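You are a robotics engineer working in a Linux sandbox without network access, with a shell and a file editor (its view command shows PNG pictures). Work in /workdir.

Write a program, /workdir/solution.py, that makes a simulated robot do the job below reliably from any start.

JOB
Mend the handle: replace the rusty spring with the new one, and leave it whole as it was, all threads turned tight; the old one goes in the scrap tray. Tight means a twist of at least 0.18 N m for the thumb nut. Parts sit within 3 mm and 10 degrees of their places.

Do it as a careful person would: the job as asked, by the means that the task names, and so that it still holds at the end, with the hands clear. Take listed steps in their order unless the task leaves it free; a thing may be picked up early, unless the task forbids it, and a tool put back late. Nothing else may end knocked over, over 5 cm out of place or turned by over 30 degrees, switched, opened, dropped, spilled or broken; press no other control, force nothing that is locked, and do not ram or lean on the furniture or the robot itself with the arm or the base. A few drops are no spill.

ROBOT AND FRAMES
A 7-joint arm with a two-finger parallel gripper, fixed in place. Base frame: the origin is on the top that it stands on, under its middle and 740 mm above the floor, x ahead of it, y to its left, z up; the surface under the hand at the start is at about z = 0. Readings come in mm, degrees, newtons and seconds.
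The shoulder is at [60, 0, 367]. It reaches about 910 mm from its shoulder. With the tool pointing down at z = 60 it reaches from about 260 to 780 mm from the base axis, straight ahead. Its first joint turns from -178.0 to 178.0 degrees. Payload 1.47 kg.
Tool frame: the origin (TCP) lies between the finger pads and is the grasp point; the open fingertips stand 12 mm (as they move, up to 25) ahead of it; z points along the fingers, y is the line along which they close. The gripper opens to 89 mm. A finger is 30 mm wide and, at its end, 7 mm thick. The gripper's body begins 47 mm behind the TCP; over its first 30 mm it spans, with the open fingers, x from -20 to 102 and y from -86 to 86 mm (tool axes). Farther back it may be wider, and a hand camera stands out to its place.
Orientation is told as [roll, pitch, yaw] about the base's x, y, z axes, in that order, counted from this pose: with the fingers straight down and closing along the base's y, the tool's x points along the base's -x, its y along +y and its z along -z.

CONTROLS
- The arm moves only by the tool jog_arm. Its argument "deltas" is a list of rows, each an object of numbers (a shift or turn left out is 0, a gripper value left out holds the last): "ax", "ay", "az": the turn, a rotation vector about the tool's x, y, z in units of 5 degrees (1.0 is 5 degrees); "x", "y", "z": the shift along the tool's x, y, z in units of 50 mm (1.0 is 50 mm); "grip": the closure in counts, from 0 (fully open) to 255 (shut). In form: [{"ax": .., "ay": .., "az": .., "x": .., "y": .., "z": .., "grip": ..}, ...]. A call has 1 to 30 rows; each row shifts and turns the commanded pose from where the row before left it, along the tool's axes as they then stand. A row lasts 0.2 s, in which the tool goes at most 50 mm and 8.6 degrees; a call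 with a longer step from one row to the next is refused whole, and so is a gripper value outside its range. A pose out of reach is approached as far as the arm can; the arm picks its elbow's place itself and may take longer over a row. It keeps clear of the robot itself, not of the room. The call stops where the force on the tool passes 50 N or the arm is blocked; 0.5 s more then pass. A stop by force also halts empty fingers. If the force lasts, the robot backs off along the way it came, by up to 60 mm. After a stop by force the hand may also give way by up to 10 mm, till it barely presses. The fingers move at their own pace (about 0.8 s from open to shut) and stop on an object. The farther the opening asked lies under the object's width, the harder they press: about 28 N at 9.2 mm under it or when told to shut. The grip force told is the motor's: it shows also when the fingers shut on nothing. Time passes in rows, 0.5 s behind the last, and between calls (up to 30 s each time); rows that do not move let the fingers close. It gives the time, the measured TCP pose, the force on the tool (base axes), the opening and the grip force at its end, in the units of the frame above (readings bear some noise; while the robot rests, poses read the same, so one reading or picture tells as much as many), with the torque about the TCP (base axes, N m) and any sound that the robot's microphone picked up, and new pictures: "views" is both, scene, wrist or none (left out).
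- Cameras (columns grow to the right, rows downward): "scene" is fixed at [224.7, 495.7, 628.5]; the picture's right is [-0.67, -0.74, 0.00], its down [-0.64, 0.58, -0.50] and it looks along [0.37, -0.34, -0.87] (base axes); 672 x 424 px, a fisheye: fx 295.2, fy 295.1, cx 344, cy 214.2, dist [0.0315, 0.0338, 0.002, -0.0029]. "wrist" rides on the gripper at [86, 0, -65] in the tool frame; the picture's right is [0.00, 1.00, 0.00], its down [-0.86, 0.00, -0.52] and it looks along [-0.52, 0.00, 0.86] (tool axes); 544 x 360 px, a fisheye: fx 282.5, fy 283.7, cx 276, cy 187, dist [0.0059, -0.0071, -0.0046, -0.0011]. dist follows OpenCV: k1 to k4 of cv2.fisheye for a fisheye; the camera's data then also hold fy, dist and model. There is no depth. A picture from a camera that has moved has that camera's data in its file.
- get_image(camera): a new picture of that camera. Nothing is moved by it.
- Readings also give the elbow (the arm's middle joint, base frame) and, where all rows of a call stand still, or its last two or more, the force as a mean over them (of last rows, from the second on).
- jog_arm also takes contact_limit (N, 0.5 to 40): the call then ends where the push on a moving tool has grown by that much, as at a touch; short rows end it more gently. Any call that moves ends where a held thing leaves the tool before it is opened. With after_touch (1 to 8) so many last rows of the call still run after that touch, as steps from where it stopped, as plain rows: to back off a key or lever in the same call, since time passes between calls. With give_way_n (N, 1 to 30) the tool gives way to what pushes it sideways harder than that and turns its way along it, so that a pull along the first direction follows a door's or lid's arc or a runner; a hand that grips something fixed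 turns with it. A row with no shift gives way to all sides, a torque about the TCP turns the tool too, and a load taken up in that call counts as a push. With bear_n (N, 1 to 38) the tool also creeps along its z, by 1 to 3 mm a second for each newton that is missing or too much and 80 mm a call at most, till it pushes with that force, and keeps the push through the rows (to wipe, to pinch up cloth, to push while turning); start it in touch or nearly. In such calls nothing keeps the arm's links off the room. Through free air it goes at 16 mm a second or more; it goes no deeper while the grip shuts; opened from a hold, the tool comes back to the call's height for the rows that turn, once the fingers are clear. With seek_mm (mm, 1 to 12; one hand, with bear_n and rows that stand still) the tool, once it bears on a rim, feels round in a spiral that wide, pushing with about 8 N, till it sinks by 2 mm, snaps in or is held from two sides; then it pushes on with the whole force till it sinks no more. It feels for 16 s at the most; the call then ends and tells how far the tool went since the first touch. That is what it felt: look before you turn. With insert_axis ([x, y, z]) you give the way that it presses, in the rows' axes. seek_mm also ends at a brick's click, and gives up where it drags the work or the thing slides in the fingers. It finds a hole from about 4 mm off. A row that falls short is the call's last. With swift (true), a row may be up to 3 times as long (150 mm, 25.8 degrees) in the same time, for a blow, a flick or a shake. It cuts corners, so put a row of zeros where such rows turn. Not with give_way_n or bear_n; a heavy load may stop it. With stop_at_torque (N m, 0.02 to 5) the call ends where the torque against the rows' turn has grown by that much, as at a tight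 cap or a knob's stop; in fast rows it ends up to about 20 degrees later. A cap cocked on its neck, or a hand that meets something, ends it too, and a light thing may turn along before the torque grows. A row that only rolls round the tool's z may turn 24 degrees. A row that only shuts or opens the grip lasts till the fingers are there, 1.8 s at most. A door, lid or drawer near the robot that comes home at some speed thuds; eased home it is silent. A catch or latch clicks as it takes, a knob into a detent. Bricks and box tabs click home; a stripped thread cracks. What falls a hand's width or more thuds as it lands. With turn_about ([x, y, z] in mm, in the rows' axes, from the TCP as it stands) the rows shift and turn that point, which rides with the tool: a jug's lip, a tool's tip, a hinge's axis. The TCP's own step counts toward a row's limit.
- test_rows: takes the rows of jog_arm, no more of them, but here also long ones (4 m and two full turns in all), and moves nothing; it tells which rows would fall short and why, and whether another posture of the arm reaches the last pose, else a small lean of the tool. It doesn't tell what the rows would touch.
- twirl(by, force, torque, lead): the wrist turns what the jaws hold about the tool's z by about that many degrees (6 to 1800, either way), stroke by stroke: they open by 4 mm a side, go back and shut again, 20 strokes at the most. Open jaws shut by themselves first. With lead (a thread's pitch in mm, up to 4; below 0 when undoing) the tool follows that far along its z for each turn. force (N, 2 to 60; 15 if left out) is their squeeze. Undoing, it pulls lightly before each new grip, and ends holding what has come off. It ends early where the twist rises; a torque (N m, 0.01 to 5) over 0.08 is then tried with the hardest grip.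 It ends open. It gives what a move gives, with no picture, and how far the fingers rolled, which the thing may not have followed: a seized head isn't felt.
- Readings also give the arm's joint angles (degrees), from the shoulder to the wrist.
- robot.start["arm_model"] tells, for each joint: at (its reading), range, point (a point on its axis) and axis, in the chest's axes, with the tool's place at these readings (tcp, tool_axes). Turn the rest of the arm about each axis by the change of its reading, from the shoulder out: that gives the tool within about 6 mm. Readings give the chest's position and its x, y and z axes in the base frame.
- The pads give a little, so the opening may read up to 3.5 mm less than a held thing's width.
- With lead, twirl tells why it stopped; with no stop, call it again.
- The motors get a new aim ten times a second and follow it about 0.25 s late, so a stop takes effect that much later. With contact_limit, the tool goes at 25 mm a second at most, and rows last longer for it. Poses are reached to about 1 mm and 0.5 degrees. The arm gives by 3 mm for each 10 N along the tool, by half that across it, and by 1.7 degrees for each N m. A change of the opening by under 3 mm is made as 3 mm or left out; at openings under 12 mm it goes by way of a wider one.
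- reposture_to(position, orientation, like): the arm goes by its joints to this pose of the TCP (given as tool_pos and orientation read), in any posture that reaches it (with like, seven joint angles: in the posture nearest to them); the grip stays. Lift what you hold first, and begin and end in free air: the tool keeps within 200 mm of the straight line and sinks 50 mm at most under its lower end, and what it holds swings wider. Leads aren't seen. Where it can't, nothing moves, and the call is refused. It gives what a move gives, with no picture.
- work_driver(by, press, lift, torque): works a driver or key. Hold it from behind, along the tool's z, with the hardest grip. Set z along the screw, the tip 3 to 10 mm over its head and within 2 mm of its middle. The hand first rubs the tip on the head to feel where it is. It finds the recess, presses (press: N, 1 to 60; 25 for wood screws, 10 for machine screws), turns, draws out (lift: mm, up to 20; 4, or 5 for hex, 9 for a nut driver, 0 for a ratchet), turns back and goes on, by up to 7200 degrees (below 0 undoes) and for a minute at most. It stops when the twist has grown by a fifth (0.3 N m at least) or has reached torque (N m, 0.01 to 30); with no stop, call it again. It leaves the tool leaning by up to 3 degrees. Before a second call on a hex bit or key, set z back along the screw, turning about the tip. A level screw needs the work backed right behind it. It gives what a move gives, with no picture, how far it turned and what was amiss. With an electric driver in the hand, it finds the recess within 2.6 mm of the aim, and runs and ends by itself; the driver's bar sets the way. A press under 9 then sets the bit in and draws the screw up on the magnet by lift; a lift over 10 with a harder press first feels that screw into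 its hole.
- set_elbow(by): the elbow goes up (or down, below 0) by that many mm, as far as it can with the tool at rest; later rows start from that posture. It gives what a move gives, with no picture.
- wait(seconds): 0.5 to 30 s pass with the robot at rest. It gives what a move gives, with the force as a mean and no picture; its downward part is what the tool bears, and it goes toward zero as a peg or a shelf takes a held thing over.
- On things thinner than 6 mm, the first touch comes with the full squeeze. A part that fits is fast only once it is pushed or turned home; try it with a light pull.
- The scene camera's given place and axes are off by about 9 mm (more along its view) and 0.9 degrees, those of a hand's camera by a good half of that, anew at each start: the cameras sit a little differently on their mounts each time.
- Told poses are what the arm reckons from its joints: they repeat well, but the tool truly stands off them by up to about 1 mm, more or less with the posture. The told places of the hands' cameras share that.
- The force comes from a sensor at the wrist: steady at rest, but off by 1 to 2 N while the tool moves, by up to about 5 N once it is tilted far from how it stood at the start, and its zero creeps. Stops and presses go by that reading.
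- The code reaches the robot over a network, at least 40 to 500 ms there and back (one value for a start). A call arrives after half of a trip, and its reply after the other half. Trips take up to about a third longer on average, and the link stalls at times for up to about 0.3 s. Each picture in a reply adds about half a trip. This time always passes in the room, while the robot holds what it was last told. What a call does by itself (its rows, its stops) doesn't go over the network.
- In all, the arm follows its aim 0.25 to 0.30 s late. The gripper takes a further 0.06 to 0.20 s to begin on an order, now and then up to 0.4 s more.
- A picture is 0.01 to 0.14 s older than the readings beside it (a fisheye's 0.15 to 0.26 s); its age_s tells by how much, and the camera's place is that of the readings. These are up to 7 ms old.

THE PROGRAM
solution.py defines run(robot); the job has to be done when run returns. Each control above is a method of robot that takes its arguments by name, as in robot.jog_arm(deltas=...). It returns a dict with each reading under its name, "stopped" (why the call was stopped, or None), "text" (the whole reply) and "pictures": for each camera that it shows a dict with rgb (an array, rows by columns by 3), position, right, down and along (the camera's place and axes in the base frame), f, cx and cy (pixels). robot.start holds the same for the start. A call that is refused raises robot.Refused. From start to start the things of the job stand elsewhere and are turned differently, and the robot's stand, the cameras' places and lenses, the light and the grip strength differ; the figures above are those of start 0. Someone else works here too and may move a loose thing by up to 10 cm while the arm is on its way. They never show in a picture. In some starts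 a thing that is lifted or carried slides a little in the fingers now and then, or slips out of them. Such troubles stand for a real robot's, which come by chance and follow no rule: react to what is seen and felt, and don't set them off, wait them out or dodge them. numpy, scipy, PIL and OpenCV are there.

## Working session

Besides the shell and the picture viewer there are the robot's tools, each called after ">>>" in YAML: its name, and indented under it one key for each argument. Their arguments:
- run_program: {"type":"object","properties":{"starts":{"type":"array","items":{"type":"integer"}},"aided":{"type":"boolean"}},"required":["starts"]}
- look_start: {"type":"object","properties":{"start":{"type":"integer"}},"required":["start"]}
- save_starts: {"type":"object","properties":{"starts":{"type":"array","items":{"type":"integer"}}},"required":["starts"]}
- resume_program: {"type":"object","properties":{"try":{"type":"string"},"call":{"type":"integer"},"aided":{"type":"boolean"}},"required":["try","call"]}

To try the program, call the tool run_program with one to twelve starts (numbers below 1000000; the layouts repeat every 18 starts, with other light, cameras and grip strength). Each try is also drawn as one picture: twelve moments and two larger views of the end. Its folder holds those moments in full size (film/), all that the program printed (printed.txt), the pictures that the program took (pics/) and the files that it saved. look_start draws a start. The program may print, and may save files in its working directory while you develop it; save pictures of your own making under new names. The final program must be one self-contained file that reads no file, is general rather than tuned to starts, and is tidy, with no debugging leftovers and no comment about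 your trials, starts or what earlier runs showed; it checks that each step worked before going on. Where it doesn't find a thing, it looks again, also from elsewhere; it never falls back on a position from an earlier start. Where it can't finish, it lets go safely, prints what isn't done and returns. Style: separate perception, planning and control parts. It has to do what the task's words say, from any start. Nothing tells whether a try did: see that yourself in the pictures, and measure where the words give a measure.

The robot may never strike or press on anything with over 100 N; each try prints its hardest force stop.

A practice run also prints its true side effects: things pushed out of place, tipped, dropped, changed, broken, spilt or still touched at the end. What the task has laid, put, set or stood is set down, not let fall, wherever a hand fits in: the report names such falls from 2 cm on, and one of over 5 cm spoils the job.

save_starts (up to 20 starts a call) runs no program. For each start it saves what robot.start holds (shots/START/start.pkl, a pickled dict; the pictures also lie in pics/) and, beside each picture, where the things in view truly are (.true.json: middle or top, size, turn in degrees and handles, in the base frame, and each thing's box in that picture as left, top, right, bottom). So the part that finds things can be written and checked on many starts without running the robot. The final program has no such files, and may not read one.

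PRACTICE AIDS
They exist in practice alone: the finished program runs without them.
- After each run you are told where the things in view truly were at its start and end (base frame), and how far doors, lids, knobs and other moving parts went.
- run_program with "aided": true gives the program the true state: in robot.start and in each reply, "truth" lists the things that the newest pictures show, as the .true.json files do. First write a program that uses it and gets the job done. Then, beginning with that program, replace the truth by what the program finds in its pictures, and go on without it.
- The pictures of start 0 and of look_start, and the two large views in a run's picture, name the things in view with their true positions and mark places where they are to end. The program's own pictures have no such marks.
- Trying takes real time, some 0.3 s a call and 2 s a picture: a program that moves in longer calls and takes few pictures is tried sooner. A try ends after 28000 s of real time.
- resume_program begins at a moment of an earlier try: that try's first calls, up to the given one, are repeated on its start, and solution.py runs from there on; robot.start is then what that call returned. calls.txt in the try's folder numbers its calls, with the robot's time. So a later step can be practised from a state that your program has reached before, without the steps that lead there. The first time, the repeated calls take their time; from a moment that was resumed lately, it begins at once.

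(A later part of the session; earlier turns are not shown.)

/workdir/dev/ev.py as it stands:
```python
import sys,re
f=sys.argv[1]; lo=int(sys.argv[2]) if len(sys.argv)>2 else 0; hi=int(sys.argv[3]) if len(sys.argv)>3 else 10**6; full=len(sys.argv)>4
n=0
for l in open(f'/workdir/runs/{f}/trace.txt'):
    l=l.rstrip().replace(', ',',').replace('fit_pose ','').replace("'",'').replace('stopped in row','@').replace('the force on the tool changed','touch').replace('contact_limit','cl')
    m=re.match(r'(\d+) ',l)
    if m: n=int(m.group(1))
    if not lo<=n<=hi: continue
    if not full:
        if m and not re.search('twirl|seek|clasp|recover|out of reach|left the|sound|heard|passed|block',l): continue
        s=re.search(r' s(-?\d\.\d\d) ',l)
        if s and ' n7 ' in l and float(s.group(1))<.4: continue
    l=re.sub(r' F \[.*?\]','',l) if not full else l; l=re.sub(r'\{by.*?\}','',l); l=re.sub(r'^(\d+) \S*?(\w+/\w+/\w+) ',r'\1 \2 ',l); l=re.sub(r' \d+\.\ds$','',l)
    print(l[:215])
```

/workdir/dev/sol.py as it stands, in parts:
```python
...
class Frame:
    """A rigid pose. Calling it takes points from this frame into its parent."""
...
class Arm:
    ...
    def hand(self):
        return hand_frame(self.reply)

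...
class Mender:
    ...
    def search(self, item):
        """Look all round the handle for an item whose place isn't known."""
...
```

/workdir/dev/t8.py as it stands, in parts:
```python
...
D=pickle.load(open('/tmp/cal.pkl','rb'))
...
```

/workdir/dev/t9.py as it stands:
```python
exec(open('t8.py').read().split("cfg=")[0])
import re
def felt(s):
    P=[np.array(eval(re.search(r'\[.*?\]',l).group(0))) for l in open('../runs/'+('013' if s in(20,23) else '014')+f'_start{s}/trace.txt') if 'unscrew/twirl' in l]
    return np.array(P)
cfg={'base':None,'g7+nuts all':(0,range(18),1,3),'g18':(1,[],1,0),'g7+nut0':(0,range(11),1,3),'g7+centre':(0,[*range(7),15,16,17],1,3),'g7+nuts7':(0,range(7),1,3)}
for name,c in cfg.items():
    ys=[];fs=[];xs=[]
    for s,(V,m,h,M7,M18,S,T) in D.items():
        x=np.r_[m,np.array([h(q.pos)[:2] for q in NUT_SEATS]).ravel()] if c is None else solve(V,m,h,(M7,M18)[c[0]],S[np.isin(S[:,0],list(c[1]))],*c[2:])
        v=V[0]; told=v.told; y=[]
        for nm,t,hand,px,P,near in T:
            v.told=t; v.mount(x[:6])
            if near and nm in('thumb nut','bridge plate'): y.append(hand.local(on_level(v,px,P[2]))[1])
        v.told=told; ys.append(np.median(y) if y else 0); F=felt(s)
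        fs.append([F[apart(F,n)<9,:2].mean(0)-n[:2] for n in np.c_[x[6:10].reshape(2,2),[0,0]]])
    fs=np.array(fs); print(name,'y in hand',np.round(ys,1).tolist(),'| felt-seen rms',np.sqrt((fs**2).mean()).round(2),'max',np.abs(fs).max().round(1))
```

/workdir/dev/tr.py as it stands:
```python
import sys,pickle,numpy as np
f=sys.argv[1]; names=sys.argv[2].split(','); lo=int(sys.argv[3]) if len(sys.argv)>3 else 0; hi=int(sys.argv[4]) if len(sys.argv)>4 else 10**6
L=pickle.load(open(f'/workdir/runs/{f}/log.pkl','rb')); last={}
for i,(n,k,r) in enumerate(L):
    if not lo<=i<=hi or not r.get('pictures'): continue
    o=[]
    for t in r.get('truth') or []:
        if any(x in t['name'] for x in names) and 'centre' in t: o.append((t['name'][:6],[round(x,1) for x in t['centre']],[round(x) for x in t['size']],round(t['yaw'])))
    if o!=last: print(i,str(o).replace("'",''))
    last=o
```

```bash
cd /workdir/dev; cat > /tmp/ins.py <<'E'
for s,(V,m,h,M7,M18,S,T) in list(D.items()):
    for v in V: v.told=Frame(v.hand([-86,0,65]),v.told.rot)
    T[:]=[(a,Frame(hand([-86,0,65]),t.rot),hand,*r) for a,t,hand,*r in T]
    h=h
E
python3 - <<'E'
s=open('t9.py').read().replace("import re\n","import re\nexec(open('/tmp/ins.py').read())\n").replace("'base':None,","'g7':(0,range(7),1,.01),")
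exec(s)
E
```

```text
g7 y in hand [0.2, 0.3, 0.4, 0.5, 0.5, 0.9, 0.7, 0.9, 0.3, 0.0] | felt-seen rms 0.36 max 0.8
g7+nuts all y in hand [-0.0, -0.3, 0.1, -0.1, 0.0, 0.4, 0.2, 0.4, 0.0, 0.0] | felt-seen rms 0.29 max 0.7
g18 y in hand [0.2, -0.1, 0.3, -0.0, 0.2, 0.5, 0.3, 0.6, 0.3, 0.0] | felt-seen rms 0.77 max 1.5
g7+nut0 y in hand [-0.1, -0.2, 0.2, -0.0, 0.1, 0.4, 0.2, 0.4, 0.0, 0.0] | felt-seen rms 0.31 max 0.7
g7+centre y in hand [0.0, -0.1, 0.1, -0.0, 0.1, 0.5, 0.3, 0.5, 0.1, 0.0] | felt-seen rms 0.31 max 0.7
g7+nuts7 y in hand [-0.1, -0.0, 0.2, 0.2, 0.2, 0.7, 0.4, 0.5, 0.2, 0.0] | felt-seen rms 0.35 max 0.8
```

```bash
cd /workdir; grep -B6 "recover" runs/014_start19/trace.txt | sed -n '/latch tongue n1/,/recover/p' | cut -c1-200 | sed 's/, /,/g'; for s in 19 25 27 29; do grep -A1 "confirm_seated/looks_at_handle/look" runs/014_start$s/trace.txt | grep fit_pose | cut -c14-120; done; grep -h "rusty spring n3" runs/014_start*/trace.txt | cut -c14-120; for s in 19 22 25 26 27 28 29 30; do python3 - <<E
import re,numpy as np
J=np.array([eval(re.search(r' j (\[.*?\])',l).group(1)) for l in open('runs/014_start$s/trace.txt') if re.match(r'\d+ ',l)]); print($s,J[0],J.min(0),J.max(0))
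E
done
```

```text
 latch tongue n3 ([340.1, -184.4, 86.5], [179.1, 0.0, 0.0]) d[-0.2, -1.8, -0.5] s0.88 0.2s
 bridge plate n3 ([339.9, -184.3, 91.9], [-179.4, 0.0, 0.0]) d[-0.4, -1.7, -0.1] s0.66 0.1s
 thumb nut n3 ([304.6, -184.6, 101.5], [180.0, 0.0, 0.0]) d[0.3, -2.0, -0.0] s0.84 0.2s
 thumb nut n3 ([376.6, -184.4, 100.9], [180.0, 0.0, 0.0]) d[0.3, -1.8, -0.6] s0.86 0.2s
 latch tongue n3 ([369.6, -31.5, 87.6], [-136.4, 0.0, 0.0]) d[-0.0, -0.6, 0.6] s0.85 0.1s
 bridge plate n3 ([368.5, -31.2, 93.4], [-134.7, 0.0, 0.0]) d[-1.2, -0.2, 1.4] s0.65 0.2s
 thumb nut n3 ([344.3, -56.5, 102.8], [-135.3, 0.0, 0.0]) d[0.3, -0.2, 1.3] s0.85 0.2s
 thumb nut n3 ([394.8, -5.9, 102.4], [-135.3, 0.0, 0.0]) d[-0.4, -0.3, 0.9] s0.86 0.2s
 latch tongue n3 ([188.9, -283.9, 86.4], [177.6, 0.0, 0.0]) d[-0.8, -1.3, -0.6] s0.83 0.1s
 bridge plate n3 ([189.3, -283.8, 91.6], [179.8, 0.0, 0.0]) d[-0.4, -1.3, -0.4] s0.64 0.1s
 latch tongue n3 ([340.8, -181.7, 84.4], [178.8, 0.0, 0.0]) d[0.9, 0.9, -2.6] s0.83 0.2s
 bridge plate n3 ([340.0, -181.8, 90.5], [-179.6, 0.0, 0.0]) d[0.1, 0.8, -1.5] s0.60 0.1s
 rusty spring n3 ([545.3, -148.9, 10.6], [-179.3, -1.8, -2.1]) d[-0.0, -0.1, -0.0] s0.60 0.2s
 rusty spring n3 ([565.2, 210.0, 9.8], [-135.2, -0.4, -0.5]) d[-0.1, 0.0, -0.1] s0.64 0.2s
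 rusty spring n3 ([490.2, 138.4, 12.6], [-136.3, 1.2, -0.4]) d[0.0, 0.1, -0.0] s0.62 0.3s
 rusty spring n3 ([247.1, 494.7, 17.0], [-90.0, -1.7, 0.4]) d[0.1, 0.1, 0.6] s0.64 0.2s
 rusty spring n3 ([393.1, -247.9, 10.4], [179.8, 0.1, 0.2]) d[-0.0, -0.0, 0.0] s0.61 0.2s
 rusty spring n3 ([321.2, -111.1, 12.5], [-43.8, 0.3, 0.3]) d[0.1, -0.1, 0.2] s0.62 0.2s
 rusty spring n3 ([547.7, -147.2, 9.1], [-179.6, -0.5, -0.5]) d[-0.2, 0.3, -0.1] s0.60 0.2s
 rusty spring n3 ([447.3, -244.5, 15.1], [-178.3, 0.3, -0.9]) d[0.2, 0.0, 0.2] s0.59 0.2s
19 [-105  -54   72  129   51   79  123] [-105  -59 -153  103  -75    1 -154] [141  52  72 168  81  85 158]
22 [-101  -50   66  124   45   84  128] [-108  -55   -8  106  -56   -1 -176] [ 16  51 153 163  66  84 134]
25 [ -86   38  100  123  -40   70 -148] [-162  -48  -24  118  -76   -5 -161] [ 32  63 158 166  84  76 176]
26 [ 88 -16   5 127   1  69 -88] [ -22  -39  -15  110  -70   -1 -176] [ 88  49  75 166  40  69 133]
27 [-45 -20  26 135   9  63 155] [ -56  -48 -153  128  -48   -1 -176] [ 89  55  26 171  89  76 155]
28 [  71  -51  -44  134  -32   88 -138] [ -78  -51  -76   68  -40   -3 -176] [ 71  64  50 167  48  88 102]
29 [-101  -51   67  125   46   83  128] [-101  -51  -82  106  -34    6 -154] [ 48  51  67 163  50  84 136]
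30 [-83 -14   4 126   1  68 101] [ -83  -52 -142  116  -60   -1 -155] [ 94  36  19 161  59  68 142]
```

```bash
cd /workdir; grep -n "latch tongue n1" runs/014_start19/trace.txt | head -2;  python3 dev/ev.py 014_start19 245 300 full | grep -v "search\|inspect\|scrap\|settle\|looks_at" | cut -c1-190; python3 dev/tr.py 014_start19 tongue 60 300
```

```text
304:   # fit_pose latch tongue n1 ([519.9, -284.2, 2.0], [-179.7, 0.0, 0.0]) d[0.4, -1.7, 0.0] s1.00 0.1s
347:   # fit_pose latch tongue n1 ([499.6, -231.9, 2.0], [179.1, 0.0, 0.0]) d[-0.5, 0.5, 0.0] s0.98 0.1s
245 release/rise/move t802 [340.3,-183.0,143.0] [-0.2,-0.2,180.0] F [0.4,0.0,-0.7] g 35.6 j [33,-7,-68,156,-14,28,-23]
   # new spring n3 ([340.1,-183.8,75.6],[180.0,0.0,0.0]) d[-0.2,-1.2,-1.4] s0.59
   # plan_grasp (([519.5,-292.6,21.8],[-180.0,0.0,0.0]),72)
253 fetch/pick_up/grip t815 [340.0,-182.9,150.3] [0.0,-0.1,-179.9] F [0.2,-0.1,-0.4] g 70.4 j [29,-10,-65,156,-18,30,-20]
254 pick_up/travel/move t818 [519.9,-292.7,150.7] [-0.1,-0.2,-179.9] F [0.2,-0.2,-0.7] g 70.4 j [8,38,-45,108,35,49,-56]
255 pick_up/travel/move t819 [519.7,-293.2,66.9] [0.1,0.1,-179.9] F [0.5,0.0,-0.2] g 70.4 j [2,47,-36,108,42,40,-60]
256 fetch/pick_up/look t820 [519.4,-293.1,67.2] [0.1,0.1,-179.9] F [0.3,0.0,-0.6] g 70.4 j [2,46,-36,108,42,40,-60] {views: wrist}
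   # latch tongue n1 ([519.9,-284.2,2.0],[-179.7,0.0,0.0]) d[0.4,-1.7,0.0] s1.00
260 pick_up/feel_down/move t825 [520.0,-293.4,25.3] [-0.3,-0.1,-179.5] F [0.3,0.0,-0.6] g 70.4 j [-1,52,-33,105,46,38,-62] {cl: 6}
261 pick_up/feel_down/move t826 [520.1,-293.8,22.1] [-0.3,-0.1,-179.5] F [0.5,-0.1,0.0] g 70.4 j [-1,52,-33,105,46,37,-62] {cl: 3} @ 4: touch by as much as was asked; the commanded pose now 
262 pick_up/feel_down/move t828 [519.6,-293.9,22.3] [0.0,0.1,-180.0] F [0.0,0.3,0.6] g 70.8 j [-1,52,-33,105,46,37,-62] {cl: 5} @ 3: touch by as much as was asked; the commanded pose now lie
263 fetch/pick_up/move t829 [519.9,-293.8,26.5] [0.1,0.1,-179.5] F [0.3,0.1,-0.8] g 70.4 j [-1,52,-33,105,45,37,-62]
264 recover/move t834 [520.0,-293.5,149.6] [0.1,0.1,-179.5] F [0.3,0.0,-0.4] g 70.4 j [7,37,-44,109,34,48,-56] {cl: 20}
   # latch tongue n7 ([500.5,-231.8,1.0],[179.1,0.0,0.0]) d[0.9,0.0,-1.0] s0.79
   # latch tongue n7 ([499.3,-231.3,3.3],[179.7,0.0,0.0]) d[8.2,0.0,-6.7] s0.73
   # latch tongue n7 ([492.7,-251.4,6.8],[5.8,0.0,0.0]) d[0.1,-0.6,-3.2] s0.29
   # latch tongue n7 ([492.5,-252.0,0.3],[-12.1,0.0,0.0]) d[-8.6,-0.7,-1.7] s0.33
   # latch tongue n7 ([510.0,10.2,1.5],[130.3,0.0,0.0]) d[-3.1,-2.5,-0.5] s0.25
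   # latch tongue n7 ([452.3,-39.2,3.5],[152.9,0.0,0.0]) d[2.2,6.6,1.5] s0.21
   # latch tongue n3 ([500.1,-232.4,1.6],[179.1,-1.6,-0.8]) d[-0.4,-0.6,0.6] s0.87
   # plan_grasp (([500.1,-232.4,24.6],[89.1,0.0,0.0]),52)
286 fetch/pick_up/grip t880 [500.7,-232.1,149.3] [0.0,0.1,-152.8] F [0.4,0.3,-0.4] g 51.6 j [95,-40,-119,119,-47,50,-23]
287 pick_up/travel/move t883 [499.8,-231.9,69.5] [-0.1,0.2,89.1] F [0.6,0.5,-0.6] g 51.6 j [119,-38,-148,120,-37,32,89]
288 fetch/pick_up/look t884 [500.0,-232.4,69.6] [-0.1,0.2,89.2] F [0.5,0.4,-0.7] g 51.6 j [119,-38,-148,120,-37,32,89] {views: wrist}
   # latch tongue n1 ([499.6,-231.9,2.0],[179.1,0.0,0.0]) d[-0.5,0.5,0.0] s0.98
290 pick_up/feel_down/move t887 [499.7,-232.9,30.3] [0.2,-0.1,89.0] F [0.4,0.4,-0.4] g 51.6 j [122,-44,-152,117,-41,29,92] {cl: 6}
291 pick_up/feel_down/move t889 [499.8,-231.7,22.9] [0.1,-0.1,89.0] F [0.1,0.5,0.0] g 51.6 j [123,-44,-153,117,-42,29,92] {cl: 3} @ 6: touch by as much as was asked; the commanded pose now l
292 fetch/pick_up/move t890 [498.6,-232.1,24.9] [-0.1,0.3,89.0] F [0.6,0.5,-0.4] g 51.6 j [123,-44,-153,118,-43,28,93]
293 pick_up/clasp/grip t892 [498.8,-232.1,24.9] [-0.1,0.3,89.0] F [0.7,0.4,-0.1] g 35.6 j [123,-44,-153,118,-43,28,93]
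294 pick_up/rise/move t894 [498.8,-231.6,70.2] [-0.1,0.3,89.0] F [0.5,0.4,-1.0] g 35.6 j [118,-38,-147,120,-38,33,90]
   # plan_set_down ([519.6,-282.9,24.9],[89.9,0.0,0.0])
295 set_down/travel/move t895 [519.6,-282.5,69.3] [-0.1,0.1,90.0] F [0.5,0.6,-1.0] g 35.6 j [117,-44,-147,109,-38,38,83]
296 set_down/feel_down/move t897 [519.3,-282.8,35.1] [-0.1,0.2,90.0] F [0.4,0.5,-0.9] g 35.6 j [120,-48,-151,108,-40,34,85] {cl: 6}
297 set_down/feel_down/move t900 [520.2,-282.7,25.0] [0.1,-0.3,90.0] F [0.4,0.5,-0.5] g 35.6 j [120,-50,-151,107,-40,34,85] {cl: 3} @ 8: touch by as much as was asked; the commanded pose now
298 set_down/release/grip t902 [520.2,-282.8,25.0] [0.1,-0.3,90.0] F [0.5,0.3,-0.6] g 48.4 j [120,-50,-151,107,-40,34,85]
299 release/rise/move t903 [519.6,-283.4,70.1] [0.1,-0.2,90.0] F [0.5,0.3,-0.7] g 48.4 j [117,-44,-147,109,-37,39,83]
   # plan_grasp (([520.9,-292.3,21.8],[-179.9,0.0,0.0]),72)
300 fetch/pick_up/grip t905 [519.8,-283.4,70.0] [0.1,-0.3,90.0] F [0.5,0.3,-0.7] g 72.4 j [117,-44,-147,109,-37,39,83]
101 [(latch , [520.0, -293.0, 2.0], [36, 56, 4], -180)]
267 [(latch , [499.0, -242.0, 2.0], [36, 56, 4], 179)]
```

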